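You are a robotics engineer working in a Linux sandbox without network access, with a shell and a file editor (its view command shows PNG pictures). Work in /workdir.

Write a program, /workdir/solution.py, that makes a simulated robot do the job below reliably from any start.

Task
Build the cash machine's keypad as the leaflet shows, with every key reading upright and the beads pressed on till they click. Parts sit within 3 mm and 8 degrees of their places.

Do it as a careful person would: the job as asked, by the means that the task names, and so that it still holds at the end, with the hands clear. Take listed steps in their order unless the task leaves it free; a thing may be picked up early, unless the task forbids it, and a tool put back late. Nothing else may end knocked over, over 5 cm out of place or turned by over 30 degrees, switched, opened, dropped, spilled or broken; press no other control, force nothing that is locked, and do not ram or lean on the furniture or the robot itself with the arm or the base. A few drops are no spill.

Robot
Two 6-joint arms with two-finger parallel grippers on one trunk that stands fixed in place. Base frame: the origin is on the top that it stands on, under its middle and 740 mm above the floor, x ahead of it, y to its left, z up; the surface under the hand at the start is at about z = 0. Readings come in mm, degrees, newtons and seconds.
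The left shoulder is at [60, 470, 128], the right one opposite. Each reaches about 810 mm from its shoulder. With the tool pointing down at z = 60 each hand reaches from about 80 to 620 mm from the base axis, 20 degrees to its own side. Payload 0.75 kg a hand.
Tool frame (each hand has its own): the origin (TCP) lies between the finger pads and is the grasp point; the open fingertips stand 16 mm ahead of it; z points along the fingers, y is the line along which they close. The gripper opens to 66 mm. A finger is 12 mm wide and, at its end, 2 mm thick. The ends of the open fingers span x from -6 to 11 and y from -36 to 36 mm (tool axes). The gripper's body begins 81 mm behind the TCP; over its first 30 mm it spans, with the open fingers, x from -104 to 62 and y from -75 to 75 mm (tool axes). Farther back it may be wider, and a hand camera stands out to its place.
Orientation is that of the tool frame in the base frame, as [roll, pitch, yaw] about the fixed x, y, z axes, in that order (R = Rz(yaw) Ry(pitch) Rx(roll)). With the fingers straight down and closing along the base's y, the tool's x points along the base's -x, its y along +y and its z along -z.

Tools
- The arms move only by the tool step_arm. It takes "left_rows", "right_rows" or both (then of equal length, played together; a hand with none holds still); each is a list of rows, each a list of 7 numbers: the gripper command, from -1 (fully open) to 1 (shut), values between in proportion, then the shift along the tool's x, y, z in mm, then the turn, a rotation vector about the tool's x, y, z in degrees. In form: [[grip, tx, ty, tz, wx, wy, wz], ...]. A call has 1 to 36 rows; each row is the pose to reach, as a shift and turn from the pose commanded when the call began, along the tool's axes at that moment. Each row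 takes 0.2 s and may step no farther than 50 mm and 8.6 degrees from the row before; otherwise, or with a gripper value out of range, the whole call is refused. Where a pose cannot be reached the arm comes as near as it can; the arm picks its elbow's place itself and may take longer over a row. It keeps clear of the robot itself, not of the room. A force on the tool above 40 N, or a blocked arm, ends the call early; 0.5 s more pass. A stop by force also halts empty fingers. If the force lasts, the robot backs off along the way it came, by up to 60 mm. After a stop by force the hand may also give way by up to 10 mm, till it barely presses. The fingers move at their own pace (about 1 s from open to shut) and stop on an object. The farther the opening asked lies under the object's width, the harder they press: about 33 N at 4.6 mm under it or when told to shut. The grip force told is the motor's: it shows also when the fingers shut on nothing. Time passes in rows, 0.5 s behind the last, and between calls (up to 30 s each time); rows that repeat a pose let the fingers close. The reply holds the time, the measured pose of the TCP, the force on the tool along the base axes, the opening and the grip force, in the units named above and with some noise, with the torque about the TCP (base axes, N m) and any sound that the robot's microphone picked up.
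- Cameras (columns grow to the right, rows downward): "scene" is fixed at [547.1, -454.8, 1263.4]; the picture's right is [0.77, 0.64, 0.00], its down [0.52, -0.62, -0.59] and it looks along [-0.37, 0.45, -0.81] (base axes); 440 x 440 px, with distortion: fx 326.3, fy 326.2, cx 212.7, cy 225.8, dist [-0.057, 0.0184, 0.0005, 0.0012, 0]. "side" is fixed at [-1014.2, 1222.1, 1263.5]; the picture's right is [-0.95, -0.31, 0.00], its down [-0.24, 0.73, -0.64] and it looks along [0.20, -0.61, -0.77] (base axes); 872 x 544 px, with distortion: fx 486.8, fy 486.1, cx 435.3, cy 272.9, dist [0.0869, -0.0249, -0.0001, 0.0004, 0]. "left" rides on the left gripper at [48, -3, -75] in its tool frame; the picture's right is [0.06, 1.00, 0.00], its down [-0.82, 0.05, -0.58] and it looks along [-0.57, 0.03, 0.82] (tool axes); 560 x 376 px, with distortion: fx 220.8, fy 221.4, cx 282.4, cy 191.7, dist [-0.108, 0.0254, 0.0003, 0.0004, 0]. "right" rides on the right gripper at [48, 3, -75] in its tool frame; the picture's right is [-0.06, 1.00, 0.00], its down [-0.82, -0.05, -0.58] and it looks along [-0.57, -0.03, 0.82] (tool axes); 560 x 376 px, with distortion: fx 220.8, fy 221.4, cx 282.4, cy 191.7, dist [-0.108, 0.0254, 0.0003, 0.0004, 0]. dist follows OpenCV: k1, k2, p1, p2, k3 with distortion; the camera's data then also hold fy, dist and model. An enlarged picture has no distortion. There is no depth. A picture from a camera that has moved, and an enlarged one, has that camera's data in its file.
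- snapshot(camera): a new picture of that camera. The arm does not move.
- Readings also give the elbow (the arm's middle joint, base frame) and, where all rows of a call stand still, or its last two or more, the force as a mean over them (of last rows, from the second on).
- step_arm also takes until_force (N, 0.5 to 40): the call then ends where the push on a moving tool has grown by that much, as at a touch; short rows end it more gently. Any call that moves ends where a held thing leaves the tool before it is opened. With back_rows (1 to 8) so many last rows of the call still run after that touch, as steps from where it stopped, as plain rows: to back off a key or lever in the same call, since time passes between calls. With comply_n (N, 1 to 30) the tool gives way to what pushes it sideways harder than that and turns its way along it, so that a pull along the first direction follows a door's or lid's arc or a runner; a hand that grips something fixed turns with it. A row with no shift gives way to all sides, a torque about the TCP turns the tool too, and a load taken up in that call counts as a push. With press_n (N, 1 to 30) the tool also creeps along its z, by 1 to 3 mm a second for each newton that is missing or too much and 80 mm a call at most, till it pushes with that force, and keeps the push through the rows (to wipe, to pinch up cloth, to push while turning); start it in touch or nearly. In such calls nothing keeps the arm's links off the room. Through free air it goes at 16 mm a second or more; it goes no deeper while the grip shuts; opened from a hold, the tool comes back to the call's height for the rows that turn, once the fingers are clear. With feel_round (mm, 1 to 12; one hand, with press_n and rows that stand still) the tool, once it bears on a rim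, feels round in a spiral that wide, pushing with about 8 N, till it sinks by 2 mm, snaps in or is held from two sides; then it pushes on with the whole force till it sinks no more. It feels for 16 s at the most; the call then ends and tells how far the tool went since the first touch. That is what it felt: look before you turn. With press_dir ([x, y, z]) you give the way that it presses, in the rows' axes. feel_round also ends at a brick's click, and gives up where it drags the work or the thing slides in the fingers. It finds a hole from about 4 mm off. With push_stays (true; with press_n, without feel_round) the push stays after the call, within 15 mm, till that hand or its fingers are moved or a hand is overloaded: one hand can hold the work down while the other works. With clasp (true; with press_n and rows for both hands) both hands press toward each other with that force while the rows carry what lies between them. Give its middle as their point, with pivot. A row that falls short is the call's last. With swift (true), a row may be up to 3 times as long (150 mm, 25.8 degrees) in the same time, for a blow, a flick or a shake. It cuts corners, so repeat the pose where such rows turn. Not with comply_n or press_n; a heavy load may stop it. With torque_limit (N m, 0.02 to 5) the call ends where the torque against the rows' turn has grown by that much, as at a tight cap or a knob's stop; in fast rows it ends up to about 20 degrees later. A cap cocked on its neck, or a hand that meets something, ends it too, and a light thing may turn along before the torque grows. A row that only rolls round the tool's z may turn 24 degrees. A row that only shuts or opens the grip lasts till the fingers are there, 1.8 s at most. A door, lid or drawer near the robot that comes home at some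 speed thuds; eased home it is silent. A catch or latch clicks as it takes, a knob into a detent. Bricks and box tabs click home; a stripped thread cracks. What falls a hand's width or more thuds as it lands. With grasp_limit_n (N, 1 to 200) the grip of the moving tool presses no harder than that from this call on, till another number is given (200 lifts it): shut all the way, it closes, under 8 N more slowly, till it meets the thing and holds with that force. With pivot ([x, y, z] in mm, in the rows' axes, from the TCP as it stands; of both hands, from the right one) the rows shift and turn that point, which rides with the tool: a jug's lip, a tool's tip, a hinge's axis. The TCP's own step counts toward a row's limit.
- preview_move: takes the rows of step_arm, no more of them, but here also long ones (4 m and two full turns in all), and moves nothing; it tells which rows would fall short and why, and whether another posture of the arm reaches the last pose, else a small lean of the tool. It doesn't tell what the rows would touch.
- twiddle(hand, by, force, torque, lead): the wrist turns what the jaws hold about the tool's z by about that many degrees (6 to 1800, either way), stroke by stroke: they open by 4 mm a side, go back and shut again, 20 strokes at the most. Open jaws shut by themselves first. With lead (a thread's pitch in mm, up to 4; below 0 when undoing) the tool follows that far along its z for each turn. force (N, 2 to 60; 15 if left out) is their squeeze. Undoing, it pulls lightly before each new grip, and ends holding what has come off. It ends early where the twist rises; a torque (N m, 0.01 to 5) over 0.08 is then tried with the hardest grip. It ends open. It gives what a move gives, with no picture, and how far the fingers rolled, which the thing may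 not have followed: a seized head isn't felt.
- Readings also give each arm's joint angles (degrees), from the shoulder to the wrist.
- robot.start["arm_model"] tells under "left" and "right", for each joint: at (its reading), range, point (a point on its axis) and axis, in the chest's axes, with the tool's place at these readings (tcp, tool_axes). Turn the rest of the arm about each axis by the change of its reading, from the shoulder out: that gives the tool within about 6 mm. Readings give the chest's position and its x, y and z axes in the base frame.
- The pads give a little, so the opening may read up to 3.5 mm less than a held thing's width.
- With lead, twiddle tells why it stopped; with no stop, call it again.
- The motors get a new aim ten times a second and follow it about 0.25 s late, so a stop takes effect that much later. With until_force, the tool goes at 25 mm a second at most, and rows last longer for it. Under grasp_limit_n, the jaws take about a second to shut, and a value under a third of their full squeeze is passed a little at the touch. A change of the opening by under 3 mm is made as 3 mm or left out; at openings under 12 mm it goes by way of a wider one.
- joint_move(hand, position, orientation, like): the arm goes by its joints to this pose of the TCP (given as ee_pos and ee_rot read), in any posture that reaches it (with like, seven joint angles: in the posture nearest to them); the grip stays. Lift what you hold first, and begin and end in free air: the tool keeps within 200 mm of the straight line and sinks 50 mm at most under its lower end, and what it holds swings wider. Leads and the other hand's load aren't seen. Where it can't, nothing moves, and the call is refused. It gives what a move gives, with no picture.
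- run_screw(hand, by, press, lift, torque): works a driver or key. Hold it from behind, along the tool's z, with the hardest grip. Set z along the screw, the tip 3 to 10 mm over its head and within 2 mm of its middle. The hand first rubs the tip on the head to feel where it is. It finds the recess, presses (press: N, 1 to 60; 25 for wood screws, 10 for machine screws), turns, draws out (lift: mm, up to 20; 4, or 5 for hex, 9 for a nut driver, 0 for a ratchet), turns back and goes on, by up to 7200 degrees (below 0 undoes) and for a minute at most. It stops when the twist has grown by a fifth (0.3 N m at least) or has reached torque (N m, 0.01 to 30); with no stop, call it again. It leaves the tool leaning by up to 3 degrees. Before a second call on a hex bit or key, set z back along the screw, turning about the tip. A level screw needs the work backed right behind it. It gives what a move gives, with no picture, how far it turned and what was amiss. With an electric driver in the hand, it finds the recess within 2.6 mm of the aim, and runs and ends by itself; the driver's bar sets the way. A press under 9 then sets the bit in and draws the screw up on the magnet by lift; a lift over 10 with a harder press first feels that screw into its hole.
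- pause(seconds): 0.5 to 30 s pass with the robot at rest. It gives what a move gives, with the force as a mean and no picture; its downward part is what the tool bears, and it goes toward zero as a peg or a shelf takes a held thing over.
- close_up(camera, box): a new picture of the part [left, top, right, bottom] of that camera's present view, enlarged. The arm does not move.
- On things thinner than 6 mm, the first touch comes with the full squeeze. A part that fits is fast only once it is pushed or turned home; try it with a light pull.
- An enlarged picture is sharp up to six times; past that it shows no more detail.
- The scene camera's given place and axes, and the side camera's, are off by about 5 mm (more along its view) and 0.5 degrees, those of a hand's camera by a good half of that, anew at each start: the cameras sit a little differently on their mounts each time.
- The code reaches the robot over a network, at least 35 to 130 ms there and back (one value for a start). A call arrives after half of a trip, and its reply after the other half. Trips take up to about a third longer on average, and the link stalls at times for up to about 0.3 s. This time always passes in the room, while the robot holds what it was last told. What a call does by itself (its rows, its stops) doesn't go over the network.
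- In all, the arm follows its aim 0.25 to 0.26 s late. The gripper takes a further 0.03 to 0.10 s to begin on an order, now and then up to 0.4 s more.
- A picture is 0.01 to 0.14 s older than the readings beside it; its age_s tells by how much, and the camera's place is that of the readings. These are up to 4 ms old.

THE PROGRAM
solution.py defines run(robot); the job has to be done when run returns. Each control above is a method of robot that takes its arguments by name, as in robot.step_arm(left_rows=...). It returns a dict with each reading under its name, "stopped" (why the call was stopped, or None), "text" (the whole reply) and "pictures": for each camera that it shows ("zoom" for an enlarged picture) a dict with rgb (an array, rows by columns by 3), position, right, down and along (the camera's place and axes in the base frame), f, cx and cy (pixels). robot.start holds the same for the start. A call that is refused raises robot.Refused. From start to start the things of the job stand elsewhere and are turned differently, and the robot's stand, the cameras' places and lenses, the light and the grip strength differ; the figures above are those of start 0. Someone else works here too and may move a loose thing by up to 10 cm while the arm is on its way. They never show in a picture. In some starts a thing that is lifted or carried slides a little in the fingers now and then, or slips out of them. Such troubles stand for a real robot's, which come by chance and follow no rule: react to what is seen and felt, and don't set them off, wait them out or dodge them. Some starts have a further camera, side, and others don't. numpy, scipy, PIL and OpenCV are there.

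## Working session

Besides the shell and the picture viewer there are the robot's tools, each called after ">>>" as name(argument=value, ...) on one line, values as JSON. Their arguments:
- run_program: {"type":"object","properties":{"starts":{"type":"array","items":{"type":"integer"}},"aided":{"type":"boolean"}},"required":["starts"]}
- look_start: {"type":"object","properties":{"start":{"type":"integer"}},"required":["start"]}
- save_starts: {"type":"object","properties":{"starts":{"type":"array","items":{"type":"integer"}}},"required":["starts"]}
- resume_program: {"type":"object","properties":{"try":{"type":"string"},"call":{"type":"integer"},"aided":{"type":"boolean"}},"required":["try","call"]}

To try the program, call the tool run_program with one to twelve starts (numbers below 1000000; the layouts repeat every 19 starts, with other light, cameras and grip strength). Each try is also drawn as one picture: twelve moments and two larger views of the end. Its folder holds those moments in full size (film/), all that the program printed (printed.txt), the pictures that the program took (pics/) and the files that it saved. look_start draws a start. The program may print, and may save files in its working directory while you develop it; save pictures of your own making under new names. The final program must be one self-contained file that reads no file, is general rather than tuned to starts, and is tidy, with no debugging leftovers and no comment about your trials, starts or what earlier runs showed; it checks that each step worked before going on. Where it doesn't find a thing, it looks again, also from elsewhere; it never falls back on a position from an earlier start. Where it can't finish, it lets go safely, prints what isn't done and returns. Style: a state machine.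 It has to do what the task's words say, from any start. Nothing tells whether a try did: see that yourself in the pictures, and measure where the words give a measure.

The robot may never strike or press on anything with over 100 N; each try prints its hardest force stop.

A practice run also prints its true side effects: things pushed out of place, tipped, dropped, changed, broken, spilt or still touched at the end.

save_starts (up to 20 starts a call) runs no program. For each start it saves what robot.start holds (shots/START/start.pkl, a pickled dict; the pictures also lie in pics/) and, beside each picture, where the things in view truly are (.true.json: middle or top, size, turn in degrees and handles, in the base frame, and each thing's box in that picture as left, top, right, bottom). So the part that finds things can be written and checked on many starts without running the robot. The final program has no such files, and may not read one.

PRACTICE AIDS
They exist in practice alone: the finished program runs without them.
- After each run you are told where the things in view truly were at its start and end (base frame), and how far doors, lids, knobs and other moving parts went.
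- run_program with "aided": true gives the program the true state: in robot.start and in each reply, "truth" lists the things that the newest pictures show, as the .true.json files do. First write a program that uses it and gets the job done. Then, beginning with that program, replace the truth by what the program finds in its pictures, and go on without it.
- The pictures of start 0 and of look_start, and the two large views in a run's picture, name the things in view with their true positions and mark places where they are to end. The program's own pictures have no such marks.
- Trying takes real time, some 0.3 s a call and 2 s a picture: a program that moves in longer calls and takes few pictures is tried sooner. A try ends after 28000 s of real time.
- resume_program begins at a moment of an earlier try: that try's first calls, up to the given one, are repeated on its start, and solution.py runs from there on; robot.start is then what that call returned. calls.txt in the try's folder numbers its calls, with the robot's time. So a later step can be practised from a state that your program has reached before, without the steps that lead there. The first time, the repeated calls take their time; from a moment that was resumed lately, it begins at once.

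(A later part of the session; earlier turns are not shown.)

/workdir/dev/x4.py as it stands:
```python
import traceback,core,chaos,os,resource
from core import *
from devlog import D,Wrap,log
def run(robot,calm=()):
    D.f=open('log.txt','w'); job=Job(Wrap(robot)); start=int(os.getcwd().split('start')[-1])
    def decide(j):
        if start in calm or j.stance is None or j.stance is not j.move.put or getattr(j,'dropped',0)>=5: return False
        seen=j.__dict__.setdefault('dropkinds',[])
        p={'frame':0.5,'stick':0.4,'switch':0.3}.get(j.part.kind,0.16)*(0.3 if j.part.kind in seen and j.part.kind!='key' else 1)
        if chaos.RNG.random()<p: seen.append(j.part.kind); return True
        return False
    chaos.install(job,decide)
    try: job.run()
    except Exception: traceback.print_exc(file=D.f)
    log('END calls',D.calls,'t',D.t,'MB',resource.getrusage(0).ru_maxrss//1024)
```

>>> run_program(starts=[807,808,809,810,811,812,813,814,815,816,817,818])

```text
start 807: the program ran to its end; ended at 1669 s after 1174 calls; force stops 0; side effects: none; picture: runs/037_start807/film.png
truly, at the start (base frame, mm): push switch middle [492.0, 29.0, 16.0], turned 20.0 degrees; spring stick middle [406.0, 115.0, 16.0], turned -90.0 degrees; key frame middle [400.0, -365.0, 23.0], turned -90.0 degrees; number one key middle [428.0, 270.0, 19.0], turned -127.0 degrees; number two key middle [173.0, -218.0, 11.0], turned 51.0 degrees; number three key middle [347.0, 291.0, 15.0], turned 2.0 degrees; number four key middle [403.0, 160.0, 19.0], turned 43.0 degrees; number five key middle [206.0, -475.0, 16.0], turned -137.0 degrees; number six key middle [228.0, 179.0, 19.0], turned -180.0 degrees; number seven key middle [108.0, -196.0, 11.0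], turned -108.0 degrees; number eight key middle [477.0, 204.0, 19.0], turned 3.0 degrees; number nine key middle [424.0, 56.0, 19.0], turned 89.0 degrees; cancel key middle [259.0, 246.0, 19.0], turned 146.0 degrees; confirm key middle [260.0, -359.0, 19.0], turned -136.0 degrees; red bead middle [469.0, 66.0, 16.0], turned 82.0 degrees; red bead middle [388.0, 21.0, 16.0], turned -14.0 degrees
truly, at the end (base frame, mm): push switch middle [298.0, -166.0, 22.0], turned 0.0 degrees; spring stick middle [329.0, -165.0, 22.0], turned -90.0 degrees; key frame middle [331.0, -110.0, 35.0], turned -90.0 degrees; number one key middle [369.0, -43.0, 43.0], turned -90.0 degrees; number two key middle [368.0, -81.0, 43.0], turned -90.0 degrees; number three key middle [368.0, -119.0, 43.0], turned -90.0 degrees; number four key middle [331.0, -43.0, 43.0], turned -90.0 degrees; number five key middle [331.0, -82.0, 43.0], turned -91.0 degrees; number six key middle [330.0, -120.0, 43.0], turned -90.0 degrees; number seven key middle [293.0, -44.0, 43.0], turned -90.0 degrees; number eight key middle [292.0, -81.0, 43.0], turned -90.0 degrees; number nine key middle [293.0, -119.0, 43.0], turned -90.0 degrees; cancel key middle [362.0, -167.0, 41.0], turned -90.0 degrees; confirm key middle [306.0, -166.0, 41.0], turned -90.0 degrees; red bead middle [331.0, -201.0, 46.0], turned -84.0 degrees; red bead middle [269.0, -19.0, 46.0], turned -6.0 degrees
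Trouble at stick: chaos
Trouble at bead 3: chaos
Trouble at 2: chaos
Trouble at 2: chaos
Trouble at cancel: chaos
The keypad is built.

start 808: the program ran to its end; ended at 1975 s after 1086 calls; force stops 0; side effects: none; picture: runs/037_start808/film.png
truly, at the start (base frame, mm): push switch middle [513.0, 101.0, 10.0], turned -106.0 degrees; spring stick middle [442.0, 194.0, 16.0], turned -96.0 degrees; key frame middle [400.0, -215.0, 23.0], turned -90.0 degrees; number one key middle [367.0, 425.0, 19.0], turned 176.0 degrees; number two key middle [282.0, -128.0, 19.0], turned 68.0 degrees; number three key middle [273.0, 183.0, 19.0], turned 38.0 degrees; number four key middle [306.0, 293.0, 19.0], turned 24.0 degrees; number five key middle [202.0, -221.0, 14.0], turned -95.0 degrees; number six key middle [312.0, 379.0, 19.0], turned 99.0 degrees; number seven key middle [150.0, -1.0, 11.0], turned -28.0 degrees; number eight key middle [221.0, 319.0, 19.0], turned -53.0 degrees; number nine key middle [520.0, 28.0, 13.0], turned -8.0 degrees; cancel key middle [254.0, 405.0, 19.0], turned 147.0 degrees; confirm key middle [248.0, -317.0, 19.0], turned -128.0 degrees; red bead middle [433.0, -81.0, 16.0], turned 135.0 degrees; red bead middle [504.0, -134.0, 8.0], turned -3.0 degrees
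truly, at the end (base frame, mm): push switch middle [299.0, -17.0, 22.0], turned 0.0 degrees; spring stick middle [337.0, 1.0, 25.0], turned -92.0 degrees; key frame middle [400.0, -215.0, 23.0], turned -90.0 degrees; number one key middle [367.0, 425.0, 19.0], turned 176.0 degrees; number two key middle [282.0, -128.0, 19.0], turned 68.0 degrees; number three key middle [273.0, 183.0, 19.0], turned 38.0 degrees; number four key middle [306.0, 293.0, 19.0], turned 25.0 degrees; number five key middle [202.0, -221.0, 14.0], turned -95.0 degrees; number six key middle [312.0, 379.0, 19.0], turned 99.0 degrees; number seven key middle [150.0, -1.0, 11.0], turned -28.0 degrees; number eight key middle [221.0, 319.0, 19.0], turned -53.0 degrees; number nine key middle [520.0, 28.0, 13.0], turned -8.0 degrees; cancel key middle [254.0, 405.0, 19.0], turned 147.0 degrees; confirm key middle [248.0, -317.0, 19.0], turned -128.0 degrees; red bead middle [433.0, -81.0, 16.0], turned 135.0 degrees; red bead middle [504.0, -134.0, 8.0], turned -3.0 degrees
Trouble at switch: chaos
Trouble at stick: chaos
Trouble at stick: chaos
Not done: stick, frame, bead 1, bead 2, bead 3, 1, 2, 3, 4, 5, 6, 7, 8, 9, confirm, cancel

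start 809: the simulator could not run this start; take another

start 810: the program ran to its end; ended at 1816 s after 1174 calls; force stops 0; side effects: none; picture: runs/037_start810/film.png
truly, at the start (base frame, mm): push switch middle [474.0, -188.0, 16.0], turned 159.0 degrees; spring stick middle [406.0, 115.0, 16.0], turned -90.0 degrees; key frame middle [400.0, -365.0, 23.0], turned -90.0 degrees; number one key middle [502.0, 167.0, 16.0], turned -32.0 degrees; number two key middle [128.0, -173.0, 11.0], turned -97.0 degrees; number three key middle [271.0, 251.0, 19.0], turned -174.0 degrees; number four key middle [351.0, 154.0, 19.0], turned 82.0 degrees; number five key middle [194.0, -466.0, 13.0], turned -87.0 degrees; number six key middle [441.0, 276.0, 19.0], turned 6.0 degrees; number seven key middle [205.0, -332.0, 15.0], turned 60.0 degrees; number eight key middle [277.0, 58.0, 19.0], turned -147.0 degrees; number nine key middle [355.0, 67.0, 19.0], turned -164.0 degrees; cancel key middle [322.0, 234.0, 19.0], turned -162.0 degrees; confirm key middle [265.0, -336.0, 19.0], turned -179.0 degrees; red bead middle [484.0, 67.0, 16.0], turned -89.0 degrees; red bead middle [451.0, 57.0, 16.0], turned 46.0 degrees
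truly, at the end (base frame, mm): push switch middle [298.0, -166.0, 22.0], turned -90.0 degrees; spring stick middle [328.0, -165.0, 22.0], turned -90.0 degrees; key frame middle [330.0, -110.0, 35.0], turned -90.0 degrees; number one key middle [368.0, -44.0, 43.0], turned -90.0 degrees; number two key middle [368.0, -82.0, 43.0], turned -90.0 degrees; number three key middle [367.0, -120.0, 43.0], turned -90.0 degrees; number four key middle [330.0, -44.0, 43.0], turned -90.0 degrees; number five key middle [330.0, -82.0, 43.0], turned -90.0 degrees; number six key middle [330.0, -120.0, 43.0], turned -90.0 degrees; number seven key middle [292.0, -44.0, 43.0], turned -90.0 degrees; number eight key middle [291.0, -82.0, 43.0], turned -89.0 degrees; number nine key middle [292.0, -120.0, 43.0], turned -90.0 degrees; cancel key middle [361.0, -167.0, 41.0], turned -90.0 degrees; confirm key middle [304.0, -167.0, 41.0], turned -90.0 degrees; red bead middle [330.0, -202.0, 46.0], turned 70.0 degrees; red bead middle [268.0, -20.0, 46.0], turned -157.0 degrees
Trouble at switch: chaos
Trouble at stick: chaos
Trouble at frame: chaos
Trouble at frame: chaos
Trouble at frame: chaos
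Trouble at 7: a move of the right arm was cut short
The keypad is built.

start 811: the program ran to its end; ended at 1674 s after 1141 calls; force stops 0; side effects: none; picture: runs/037_start811/film.png
truly, at the start (base frame, mm): push switch middle [354.0, 42.0, 16.0], turned -174.0 degrees; spring stick middle [406.0, 115.0, 16.0], turned -90.0 degrees; key frame middle [400.0, -365.0, 23.0], turned -90.0 degrees; number one key middle [314.0, 291.0, 15.0], turned 34.0 degrees; number two key middle [160.0, -334.0, 11.0], turned 56.0 degrees; number three key middle [326.0, 126.0, 19.0], turned 179.0 degrees; number four key middle [504.0, 212.0, 16.0], turned 52.0 degrees; number five key middle [199.0, -472.0, 11.0], turned -87.0 degrees; number six key middle [432.0, 253.0, 19.0], turned -139.0 degrees; number seven key middle [200.0, -213.0, 14.0], turned 51.0 degrees; number eight key middle [233.0, 145.0, 19.0], turned -86.0 degrees; number nine key middle [479.0, 24.0, 19.0], turned 59.0 degrees; cancel key middle [339.0, 189.0, 19.0], turned -118.0 degrees; confirm key middle [210.0, -428.0, 17.0], turned -86.0 degrees; red bead middle [509.0, -63.0, 8.0], turned 95.0 degrees; red bead middle [510.0, -160.0, 8.0], turned -178.0 degrees
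truly, at the end (base frame, mm): push switch middle [298.0, -166.0, 22.0], turned 0.0 degrees; spring stick middle [329.0, -166.0, 22.0], turned -90.0 degrees; key frame middle [330.0, -111.0, 35.0], turned -90.0 degrees; number one key middle [369.0, -45.0, 43.0], turned -90.0 degrees; number two key middle [369.0, -83.0, 43.0], turned -90.0 degrees; number three key middle [369.0, -122.0, 43.0], turned -90.0 degrees; number four key middle [330.0, -45.0, 43.0], turned -90.0 degrees; number five key middle [330.0, -84.0, 43.0], turned -90.0 degrees; number six key middle [331.0, -121.0, 43.0], turned -90.0 degrees; number seven key middle [293.0, -46.0, 43.0], turned -90.0 degrees; number eight key middle [293.0, -83.0, 43.0], turned -90.0 degrees; number nine key middle [292.0, -121.0, 43.0], turned -90.0 degrees; cancel key middle [362.0, -167.0, 41.0], turned -90.0 degrees; confirm key middle [305.0, -168.0, 41.0], turned -90.0 degrees; red bead middle [330.0, -202.0, 46.0], turned 141.0 degrees; red bead middle [268.0, -20.0, 46.0], turned -55.0 degrees
Trouble at switch: chaos
Trouble at stick: chaos
Trouble at frame: chaos
Trouble at frame: chaos
Trouble at bead 3: chaos
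The keypad is built.

start 812: the simulator could not run this start; take another

start 813: the program ran to its end; ended at 1923 s after 1041 calls; force stops 0; side effects: none; picture: runs/037_start813/film.png
truly, at the start (base frame, mm): push switch middle [508.0, 143.0, 11.0], turned -72.0 degrees; spring stick middle [406.0, 165.0, 16.0], turned -90.0 degrees; key frame middle [400.0, -315.0, 23.0], turned -90.0 degrees; number one key middle [441.0, 303.0, 19.0], turned -90.0 degrees; number two key middle [149.0, -125.0, 11.0], turned -19.0 degrees; number three key middle [228.0, 251.0, 19.0], turned 129.0 degrees; number four key middle [389.0, 298.0, 19.0], turned 102.0 degrees; number five key middle [327.0, -445.0, 19.0], turned 167.0 degrees; number six key middle [297.0, 323.0, 19.0], turned -146.0 degrees; number seven key middle [201.0, -155.0, 11.0], turned 90.0 degrees; number eight key middle [219.0, 79.0, 19.0], turned 60.0 degrees; number nine key middle [451.0, 117.0, 19.0], turned 109.0 degrees; cancel key middle [298.0, 231.0, 19.0], turned 130.0 degrees; confirm key middle [199.0, -373.0, 16.0], turned -72.0 degrees; red bead middle [446.0, -88.0, 16.0], turned -149.0 degrees; red bead middle [517.0, 53.0, 8.0], turned 84.0 degrees
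truly, at the end (base frame, mm): push switch middle [298.0, -116.0, 22.0], turned -90.0 degrees; spring stick middle [406.0, 165.0, 16.0], turned -90.0 degrees; key frame middle [400.0, -315.0, 23.0], turned -90.0 degrees; number one key middle [441.0, 303.0, 19.0], turned -90.0 degrees; number two key middle [149.0, -125.0, 11.0], turned -19.0 degrees; number three key middle [228.0, 251.0, 19.0], turned 129.0 degrees; number four key middle [389.0, 298.0, 19.0], turned 102.0 degrees; number five key middle [327.0, -445.0, 19.0], turned 167.0 degrees; number six key middle [297.0, 323.0, 19.0], turned -146.0 degrees; number seven key middle [201.0, -155.0, 11.0], turned 90.0 degrees; number eight key middle [219.0, 79.0, 19.0], turned 60.0 degrees; number nine key middle [451.0, 117.0, 19.0], turned 109.0 degrees; cancel key middle [298.0, 231.0, 19.0], turned 130.0 degrees; confirm key middle [199.0, -373.0, 16.0], turned -72.0 degrees; red bead middle [430.0, 51.0, 16.0], turned 122.0 degrees; red bead middle [446.0, -88.0, 16.0], turned -149.0 degrees
Trouble at switch: chaos
Not done: stick, frame, bead 1, bead 2, bead 3, 1, 2, 3, 4, 5, 6, 7, 8, 9, confirm, cancel

start 814: the program ran to its end; ended at 1288 s after 872 calls; force stops 0; side effects: none; picture: runs/037_start814/film.png
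truly, at the start (base frame, mm): push switch middle [358.0, 78.0, 16.0], turned 46.0 degrees; spring stick middle [447.0, 54.0, 16.0], turned 12.0 degrees; key frame middle [350.0, -365.0, 23.0], turned -90.0 degrees; number one key middle [308.0, 295.0, 11.0], turned 94.0 degrees; number two key middle [97.0, -212.0, 11.0], turned 75.0 degrees; number three key middle [435.0, 140.0, 19.0], turned -89.0 degrees; number four key middle [380.0, 125.0, 19.0], turned 46.0 degrees; number five key middle [173.0, -398.0, 19.0], turned 119.0 degrees; number six key middle [365.0, 271.0, 19.0], turned -23.0 degrees; number seven key middle [120.0, -312.0, 11.0], turned 88.0 degrees; number eight key middle [352.0, 213.0, 19.0], turned -153.0 degrees; number nine key middle [291.0, 108.0, 19.0], turned 165.0 degrees; cancel key middle [455.0, 242.0, 16.0], turned -61.0 degrees; confirm key middle [229.0, -376.0, 19.0], turned -23.0 degrees; red bead middle [427.0, -119.0, 16.0], turned 138.0 degrees; red bead middle [297.0, -240.0, 16.0], turned -92.0 degrees
truly, at the end (base frame, mm): push switch middle [249.0, -165.0, 22.0], turned 89.0 degrees; spring stick middle [279.0, -165.0, 22.0], turned -90.0 degrees; key frame middle [280.0, -109.0, 35.0], turned -90.0 degrees; number one key middle [317.0, -43.0, 43.0], turned -90.0 degrees; number two key middle [318.0, -81.0, 43.0], turned -90.0 degrees; number three key middle [317.0, -119.0, 43.0], turned -90.0 degrees; number four key middle [280.0, -43.0, 43.0], turned -90.0 degrees; number five key middle [281.0, -81.0, 43.0], turned -90.0 degrees; number six key middle [281.0, -119.0, 43.0], turned -90.0 degrees; number seven key middle [242.0, -44.0, 43.0], turned -90.0 degrees; number eight key middle [242.0, -82.0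, 43.0], turned -90.0 degrees; number nine key middle [242.0, -120.0, 43.0], turned -90.0 degrees; cancel key middle [312.0, -165.0, 41.0], turned -90.0 degrees; confirm key middle [255.0, -166.0, 41.0], turned -90.0 degrees; red bead middle [343.0, -19.0, 46.0], turned -133.0 degrees; red bead middle [281.0, -201.0, 46.0], turned 66.0 degrees
Trouble at switch: chaos
Trouble at stick: chaos
Trouble at frame: chaos
The keypad is built.

start 815: the program ran to its end; ended at 1923 s after 1320 calls; force stops 0; side effects: none; picture: runs/037_start815/film.png
truly, at the start (base frame, mm): push switch middle [403.0, -45.0, 16.0], turned 149.0 degrees; spring stick middle [356.0, 215.0, 16.0], turned -90.0 degrees; key frame middle [350.0, -265.0, 23.0], turned -90.0 degrees; number one key middle [182.0, 125.0, 19.0], turned 48.0 degrees; number two key middle [241.0, -155.0, 19.0], turned 106.0 degrees; number three key middle [158.0, 199.0, 16.0], turned 134.0 degrees; number four key middle [224.0, 283.0, 19.0], turned -176.0 degrees; number five key middle [187.0, -312.0, 19.0], turned -59.0 degrees; number six key middle [204.0, 359.0, 19.0], turned 111.0 degrees; number seven key middle [94.0, -88.0, 11.0], turned -55.0 degrees; number eight key middle [253.0, 365.0, 19.0], turned -49.0 degrees; number nine key middle [322.0, 146.0, 19.0], turned 159.0 degrees; cancel key middle [157.0, 311.0, 17.0], turned 78.0 degrees; confirm key middle [162.0, -250.0, 18.0], turned -91.0 degrees; red bead middle [383.0, -87.0, 16.0], turned -20.0 degrees; red bead middle [467.0, 67.0, 8.0], turned 96.0 degrees
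truly, at the end (base frame, mm): push switch middle [248.0, -66.0, 22.0], turned 90.0 degrees; spring stick middle [278.0, -66.0, 22.0], turned -90.0 degrees; key frame middle [279.0, -9.0, 35.0], turned -90.0 degrees; number one key middle [317.0, 56.0, 43.0], turned -90.0 degrees; number two key middle [317.0, 18.0, 43.0], turned -90.0 degrees; number three key middle [318.0, -20.0, 43.0], turned -90.0 degrees; number four key middle [280.0, 56.0, 43.0], turned -90.0 degrees; number five key middle [279.0, 18.0, 43.0], turned -90.0 degrees; number six key middle [279.0, -19.0, 43.0], turned -90.0 degrees; number seven key middle [241.0, 57.0, 43.0], turned -90.0 degrees; number eight key middle [241.0, 19.0, 43.0], turned -90.0 degrees; number nine key middle [241.0, -20.0, 43.0], turned -89.0 degrees; cancel key middle [309.0, -65.0, 41.0], turned -89.0 degrees; confirm key middle [253.0, -66.0, 41.0], turned -90.0 degrees; red bead middle [342.0, 80.0, 46.0], turned -127.0 degrees; red bead middle [280.0, -102.0, 46.0], turned 37.0 degrees
Trouble at stick: chaos
Trouble at stick: chaos
Trouble at stick: chaos
Trouble at 7: chaos
Trouble at 7: the fingers did not close on the key
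Trouble at 7: the fingers did not close on the key
The keypad is built.

start 816: the program ran to its end; ended at 920 s after 650 calls; force stops 0; side effects: none; picture: runs/037_start816/film.png
truly, at the start (base frame, mm): push switch middle [508.0, -11.0, 11.0], turned -83.0 degrees; spring stick middle [407.0, 215.0, 16.0], turned -90.0 degrees; key frame middle [400.0, -265.0, 23.0], turned -90.0 degrees; number one key middle [250.0, 167.0, 19.0], turned -111.0 degrees; number two key middle [216.0, -83.0, 19.0], turned 136.0 degrees; number three key middle [277.0, 283.0, 19.0], turned 65.0 degrees; number four key middle [480.0, 317.0, 19.0], turned 31.0 degrees; number five key middle [241.0, -302.0, 19.0], turned -93.0 degrees; number six key middle [305.0, 358.0, 19.0], turned 81.0 degrees; number seven key middle [140.0, -59.0, 11.0], turned -58.0 degrees; number eight key middle [493.0, 259.0, 19.0], turned 136.0 degrees; number nine key middle [521.0, 20.0, 13.0], turned 79.0 degrees; cancel key middle [357.0, 269.0, 19.0], turned 38.0 degrees; confirm key middle [248.0, -382.0, 19.0], turned -109.0 degrees; red bead middle [440.0, 161.0, 16.0], turned 118.0 degrees; red bead middle [487.0, 188.0, 16.0], turned 0.0 degrees
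truly, at the end (base frame, mm): push switch middle [298.0, -67.0, 22.0], turned -180.0 degrees; spring stick middle [474.0, 152.0, 17.0], turned 176.0 degrees; key frame middle [400.0, -265.0, 23.0], turned -90.0 degrees; number one key middle [250.0, 167.0, 19.0], turned -111.0 degrees; number two key middle [216.0, -83.0, 19.0], turned 136.0 degrees; number three key middle [277.0, 283.0, 19.0], turned 65.0 degrees; number four key middle [480.0, 317.0, 19.0], turned 31.0 degrees; number five key middle [241.0, -302.0, 19.0], turned -93.0 degrees; number six key middle [305.0, 358.0, 19.0], turned 81.0 degrees; number seven key middle [140.0, -59.0, 11.0], turned -58.0 degrees; number eight key middle [493.0, 259.0, 19.0], turned 136.0 degrees; number nine key middle [521.0, 20.0, 13.0], turned 79.0 degrees; cancel key middle [357.0, 269.0, 19.0], turned 37.0 degrees; confirm key middle [248.0, -382.0, 19.0], turned -110.0 degrees; red bead middle [487.0, 188.0, 16.0], turned 0.0 degrees; yellow painting t-shirt middle [355.0, 521.0, 35.0], its own corners (two of the hem, then the upper outer ends) [[360.0, 602.0, 2.0], [378.0, 526.0, 1.0], [257.0, 505.0, 1.0], [428.0, 582.0, 3.0]], the middle of its top edge [302.0, 429.0, 2.0], 17% lying open
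Trouble at switch: chaos
Trouble at switch: chaos
Trouble at stick: chaos
Trouble at stick: chaos
Trouble at stick: chaos
Not done: stick, frame, bead 1, bead 2, bead 3, 1, 2, 3, 4, 5, 6, 7, 8, 9, confirm, cancel

start 817: the program ran to its end; ended at 1416 s after 917 calls; force stops 0; side effects: none; picture: runs/037_start817/film.png
truly, at the start (base frame, mm): push switch middle [336.0, 220.0, 16.0], turned -101.0 degrees; spring stick middle [425.0, 252.0, 23.0], turned -102.0 degrees; key frame middle [350.0, -215.0, 23.0], turned -90.0 degrees; number one key middle [205.0, 401.0, 19.0], turned 33.0 degrees; number two key middle [103.0, 18.0, 11.0], turned -165.0 degrees; number three key middle [172.0, 67.0, 19.0], turned 1.0 degrees; number four key middle [458.0, 322.0, 15.0], turned 127.0 degrees; number five key middle [229.0, -210.0, 19.0], turned 42.0 degrees; number six key middle [142.0, 141.0, 13.0], turned 78.0 degrees; number seven key middle [94.0, -117.0, 11.0], turned -172.0 degrees; number eight key middle [331.0, 387.0, 19.0], turned -135.0 degrees; number nine key middle [399.0, 56.0, 19.0], turned 159.0 degrees; cancel key middle [418.0, 418.0, 19.0], turned 44.0 degrees; confirm key middle [169.0, -251.0, 19.0], turned 87.0 degrees; red bead middle [406.0, 205.0, 16.0], turned 13.0 degrees; red bead middle [410.0, 0.0, 16.0], turned 53.0 degrees
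truly, at the end (base frame, mm): push switch middle [249.0, -16.0, 22.0], turned -180.0 degrees; spring stick middle [278.0, -15.0, 22.0], turned -90.0 degrees; key frame middle [281.0, 41.0, 35.0], turned -90.0 degrees; number one key middle [319.0, 108.0, 43.0], turned -90.0 degrees; number two key middle [319.0, 70.0, 43.0], turned -90.0 degrees; number three key middle [319.0, 32.0, 43.0], turned -90.0 degrees; number four key middle [281.0, 108.0, 43.0], turned -90.0 degrees; number five key middle [281.0, 70.0, 43.0], turned -90.0 degrees; number six key middle [281.0, 31.0, 43.0], turned -90.0 degrees; number seven key middle [243.0, 108.0, 43.0], turned -91.0 degrees; number eight key middle [242.0, 70.0, 43.0], turned -90.0 degrees; number nine key middle [243.0, 31.0, 43.0], turned -90.0 degrees; cancel key middle [311.0, -14.0, 41.0], turned -90.0 degrees; confirm key middle [255.0, -14.0, 41.0], turned -90.0 degrees; red bead middle [342.0, 131.0, 46.0], turned 156.0 degrees; red bead middle [218.0, 131.0, 46.0], turned 99.0 degrees
Trouble at frame: chaos
Trouble at bead 3: chaos
Trouble at 3: chaos
The keypad is built.

start 818: the simulator could not run this start; take another
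```

```bash
cd /workdir; grep -E "^==|^ move|NO MOVE|TROUBLE|CHAOS|found stick|^   stick|shapes \[\('|traced" runs/037_start813/log.txt | cut -c1-150 | head -70
```

```text
== SURVEY None call 4 t 3 cpu 1
   shapes [('bead', np.float64(0.76))]
   shapes [('key', np.float64(0.42))]
   shapes [('switch', np.float64(0.45))]
   shapes [('bead', np.float64(0.77))]
   shapes [('bead', np.float64(0.7))]
== CHOOSE None call 145 t 226 cpu 42
== SURVEY switch call 145 t 226 cpu 43
== CHOOSE switch call 204 t 321 cpu 56
 move switch left final cost 53.16 lean 30.00 3.30 gaps 7 4 caution 1.00
== PICK switch call 204 t 321 cpu 57
== SEAT switch call 218 t 347 cpu 57
CHAOS drop switch [461.3 59.1 69.4]
TROUBLE chaos
== RECOVER switch call 222 t 355 cpu 57
   shapes [('switch', np.float64(0.44))]
== CHOOSE switch call 232 t 369 cpu 60
== SURVEY switch call 232 t 369 cpu 60
== CHOOSE switch call 366 t 631 cpu 119
 move switch left final cost 33.02 lean -20.00 20.00 gaps 7 4 caution 1.00
== PICK switch call 366 t 631 cpu 119
== SEAT switch call 381 t 660 cpu 120
== CHECK switch call 392 t 677 cpu 120
== CHOOSE switch call 394 t 677 cpu 121
NO MOVE stick []
== SURVEY stick call 394 t 677 cpu 121
== CHOOSE stick call 523 t 918 cpu 170
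NO MOVE stick []
== SURVEY stick call 523 t 918 cpu 170
== CHOOSE stick call 652 t 1165 cpu 220
NO MOVE stick []
== SURVEY stick call 652 t 1165 cpu 220
== CHOOSE stick call 781 t 1416 cpu 273
NO MOVE stick []
== SURVEY stick call 781 t 1416 cpu 273
== CHOOSE stick call 910 t 1663 cpu 325
NO MOVE stick []
== SURVEY stick call 910 t 1663 cpu 325
== CHOOSE stick call 1039 t 1911 cpu 377
NO MOVE stick []
== SURVEY stick call 1039 t 1911 cpu 377
```

```bash
cd /workdir; for s in 816 808; do echo "#### $s"; grep -E "^== (SURVEY|END)|^ move|NO MOVE|TROUBLE|CHAOS|found stick|^   stick|traced|fallen" runs/037_start$s/log.txt | cut -c1-150 | tail -42; done
```

```text
#### 816
   stick [0.87, 0.36, 0.33, 0.48, 0.39, 0.29, 0.41]
  found stick stick [444.7 216.9 15.4] yaw 0.20 tilt 0.03
 move switch right [479.7 -118.0 16.8] cost 65.51 lean -60.00 34.87 gaps 4 7 caution 1.00
CHAOS drop switch [479.5 -117.7 51.8]
TROUBLE chaos
 move switch right final cost 2.82 lean 0.00 0.00 gaps 7 5 caution 1.00
CHAOS drop switch [428.3 -78.9 66.7]
TROUBLE chaos
 move switch right final cost 2.00 lean 0.00 0.00 gaps 7 5 caution 1.00
 move stick left [259.7 -178.0 15.5] cost 62.84 lean -30.00 29.97 gaps 7 7 caution 1.00
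CHAOS drop stick [442.2 158.6 69.1]
TROUBLE chaos
   stick [0.82, 0.32, 0.33, 0.41, 0.32, 0.31, 0.37]
  found stick stick [445.5 194.3 15.4] yaw 5.40 tilt 0.05
 move stick left [259.7 -178.0 15.5] cost 66.77 lean -30.00 29.95 gaps 5 7 caution 1.00
CHAOS drop stick [437.2 125.7 83.4]
TROUBLE chaos
   stick [1.0, 0.53, 0.49, 0.55, 0.52, 0.7, 0.49]
  found stick stick [435.2 130.6 17.0] yaw -1.35 tilt 90.00
 move stick left [479.7 122.0 17.0] cost 61.64 lean 90.00 0.01 gaps 5 7 caution 1.00
 move stick left [479.7 122.0 17.0] cost 58.76 lean 90.00 0.00 gaps 7 7 caution 1.00
CHAOS drop stick [479.6 122.2 65.4]
TROUBLE chaos
   stick [0.59, 0.4, 0.39, 0.35, 0.38, 0.41, 0.44]
   stick [0.99, 0.55, 0.45, 0.44, 0.52, 0.54, 0.55]
  found stick stick [480.2 119.8 17.0] yaw -87.61 tilt 90.00
 move stick left [479.7 122.0 17.0] cost 58.78 lean 90.00 0.01 gaps 7 7 caution 1.00
 move stick left [479.7 122.0 17.0] cost 58.76 lean 90.00 0.00 gaps 7 7 caution 1.00
 move stick left [479.7 122.0 17.0] cost 58.74 lean 90.00 0.00 gaps 7 7 caution 1.00
 move stick left [479.7 122.0 17.0] cost 58.74 lean 90.00 0.00 gaps 7 7 caution 1.00
 move stick left [479.7 122.0 17.0] cost 58.74 lean 90.00 0.00 gaps 7 7 caution 1.00
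 move stick left [479.7 122.0 17.0] cost 58.74 lean 90.00 0.00 gaps 7 7 caution 1.00
 move stick left [479.7 122.0 17.0] cost 58.75 lean 90.00 0.00 gaps 7 7 caution 1.00
 move stick left [479.7 122.0 17.0] cost 58.75 lean 90.00 0.00 gaps 7 7 caution 1.00
 move stick left [479.7 122.0 17.0] cost 58.76 lean 90.00 0.00 gaps 7 7 caution 1.00
 move stick left [479.7 122.0 17.0] cost 58.77 lean 90.00 0.00 gaps 7 7 caution 1.00
 move stick left [479.7 122.0 17.0] cost 58.76 lean 90.00 0.00 gaps 7 7 caution 1.00
 move stick left [479.7 122.0 17.0] cost 58.75 lean 90.00 0.00 gaps 7 7 caution 1.00
 move stick left [479.7 122.0 17.0] cost 58.74 lean 90.00 0.00 gaps 7 7 caution 1.00
 move stick left [479.7 122.0 17.0] cost 58.74 lean 90.00 0.00 gaps 7 7 caution 1.00
 move stick left [479.7 122.0 17.0] cost 58.75 lean 90.00 0.00 gaps 7 7 caution 1.00
 move stick left [479.7 122.0 17.0] cost 58.76 lean 90.00 0.00 gaps 7 7 caution 1.00
#### 808
== SURVEY None call 4 t 3 cpu 0
   stick [0.49, 0.38, 0.39, 0.99, 0.34, 0.24, 0.22]
  found stick stick [477.9 191.4 15.4] yaw -5.72 tilt 0.04
 move switch left [478.0 248.8 18.0] cost 45.44 lean 105.00 15.00 gaps 7 7 caution 1.00
CHAOS drop switch [499.4 184.5 68.1]
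TROUBLE chaos
 move switch left final cost 22.44 lean 10.00 10.00 gaps 5 5 caution 1.00
 move stick left final cost 18.41 lean 0.00 0.04 gaps 7 5 caution 1.00
CHAOS drop stick [448.0 99.3 66.3]
TROUBLE chaos
   stick [0.94, 0.48, 0.33, 0.43, 0.52, 0.53, 0.4]
  found stick stick [455.5 126.8 19.8] yaw 4.56 tilt 20.24
 move stick left final cost 26.87 lean 10.00 10.25 gaps 7 5 caution 1.00
CHAOS drop stick [364.6 -15.2 63.6]
TROUBLE chaos
   fallen stick [0.78, 0.76, 0.72, 0.72, 0.67, 0.65]
   stick [0.56, 0.35, 0.22, 0.34, 0.3, 0.29, 0.32]
   stick [0.56, 0.33, 0.27, 0.34, 0.3, 0.31, 0.32]
   stick [0.56, 0.27, 0.23, 0.36, 0.28, 0.31, 0.25]
   traced 0.56 1.00 [373.0 0.4 23.8]
  found stick stick [372.7 0.5 24.5] yaw -2.35 tilt 0.02
NO MOVE stick [array([372.6688486 ,   0.52199493,  24.45575399])]
== SURVEY stick call 295 t 482 cpu 98
== SURVEY stick call 458 t 802 cpu 162
NO MOVE stick []
== SURVEY stick call 626 t 1107 cpu 233
NO MOVE stick []
== SURVEY stick call 770 t 1378 cpu 288
NO MOVE stick []
== SURVEY stick call 929 t 1675 cpu 355
NO MOVE stick []
== SURVEY stick call 1085 t 1967 cpu 423
```

```bash
cd /workdir; ls; wc -l src/*.py; head -c 300 solution.py
```

```text
dev
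pics
runs
shots
solution.py
src
start0
v
    93 src/a_geom.py
    62 src/b_kin.py
   215 src/c_view.py
   300 src/d_arm.py
   151 src/e_edges.py
    96 src/f_parts.py
   349 src/g_find.py
   124 src/g_search.py
   350 src/h_bench.py
    74 src/i_plan.py
    91 src/j_hands.py
   222 src/k_grasp.py
   190 src/l_scout.py
   466 src/m_job.py
  2783 total
import sys
sys.path.insert(0,'/workdir/dev')
import x4
def run(robot): x4.run(robot,())
```

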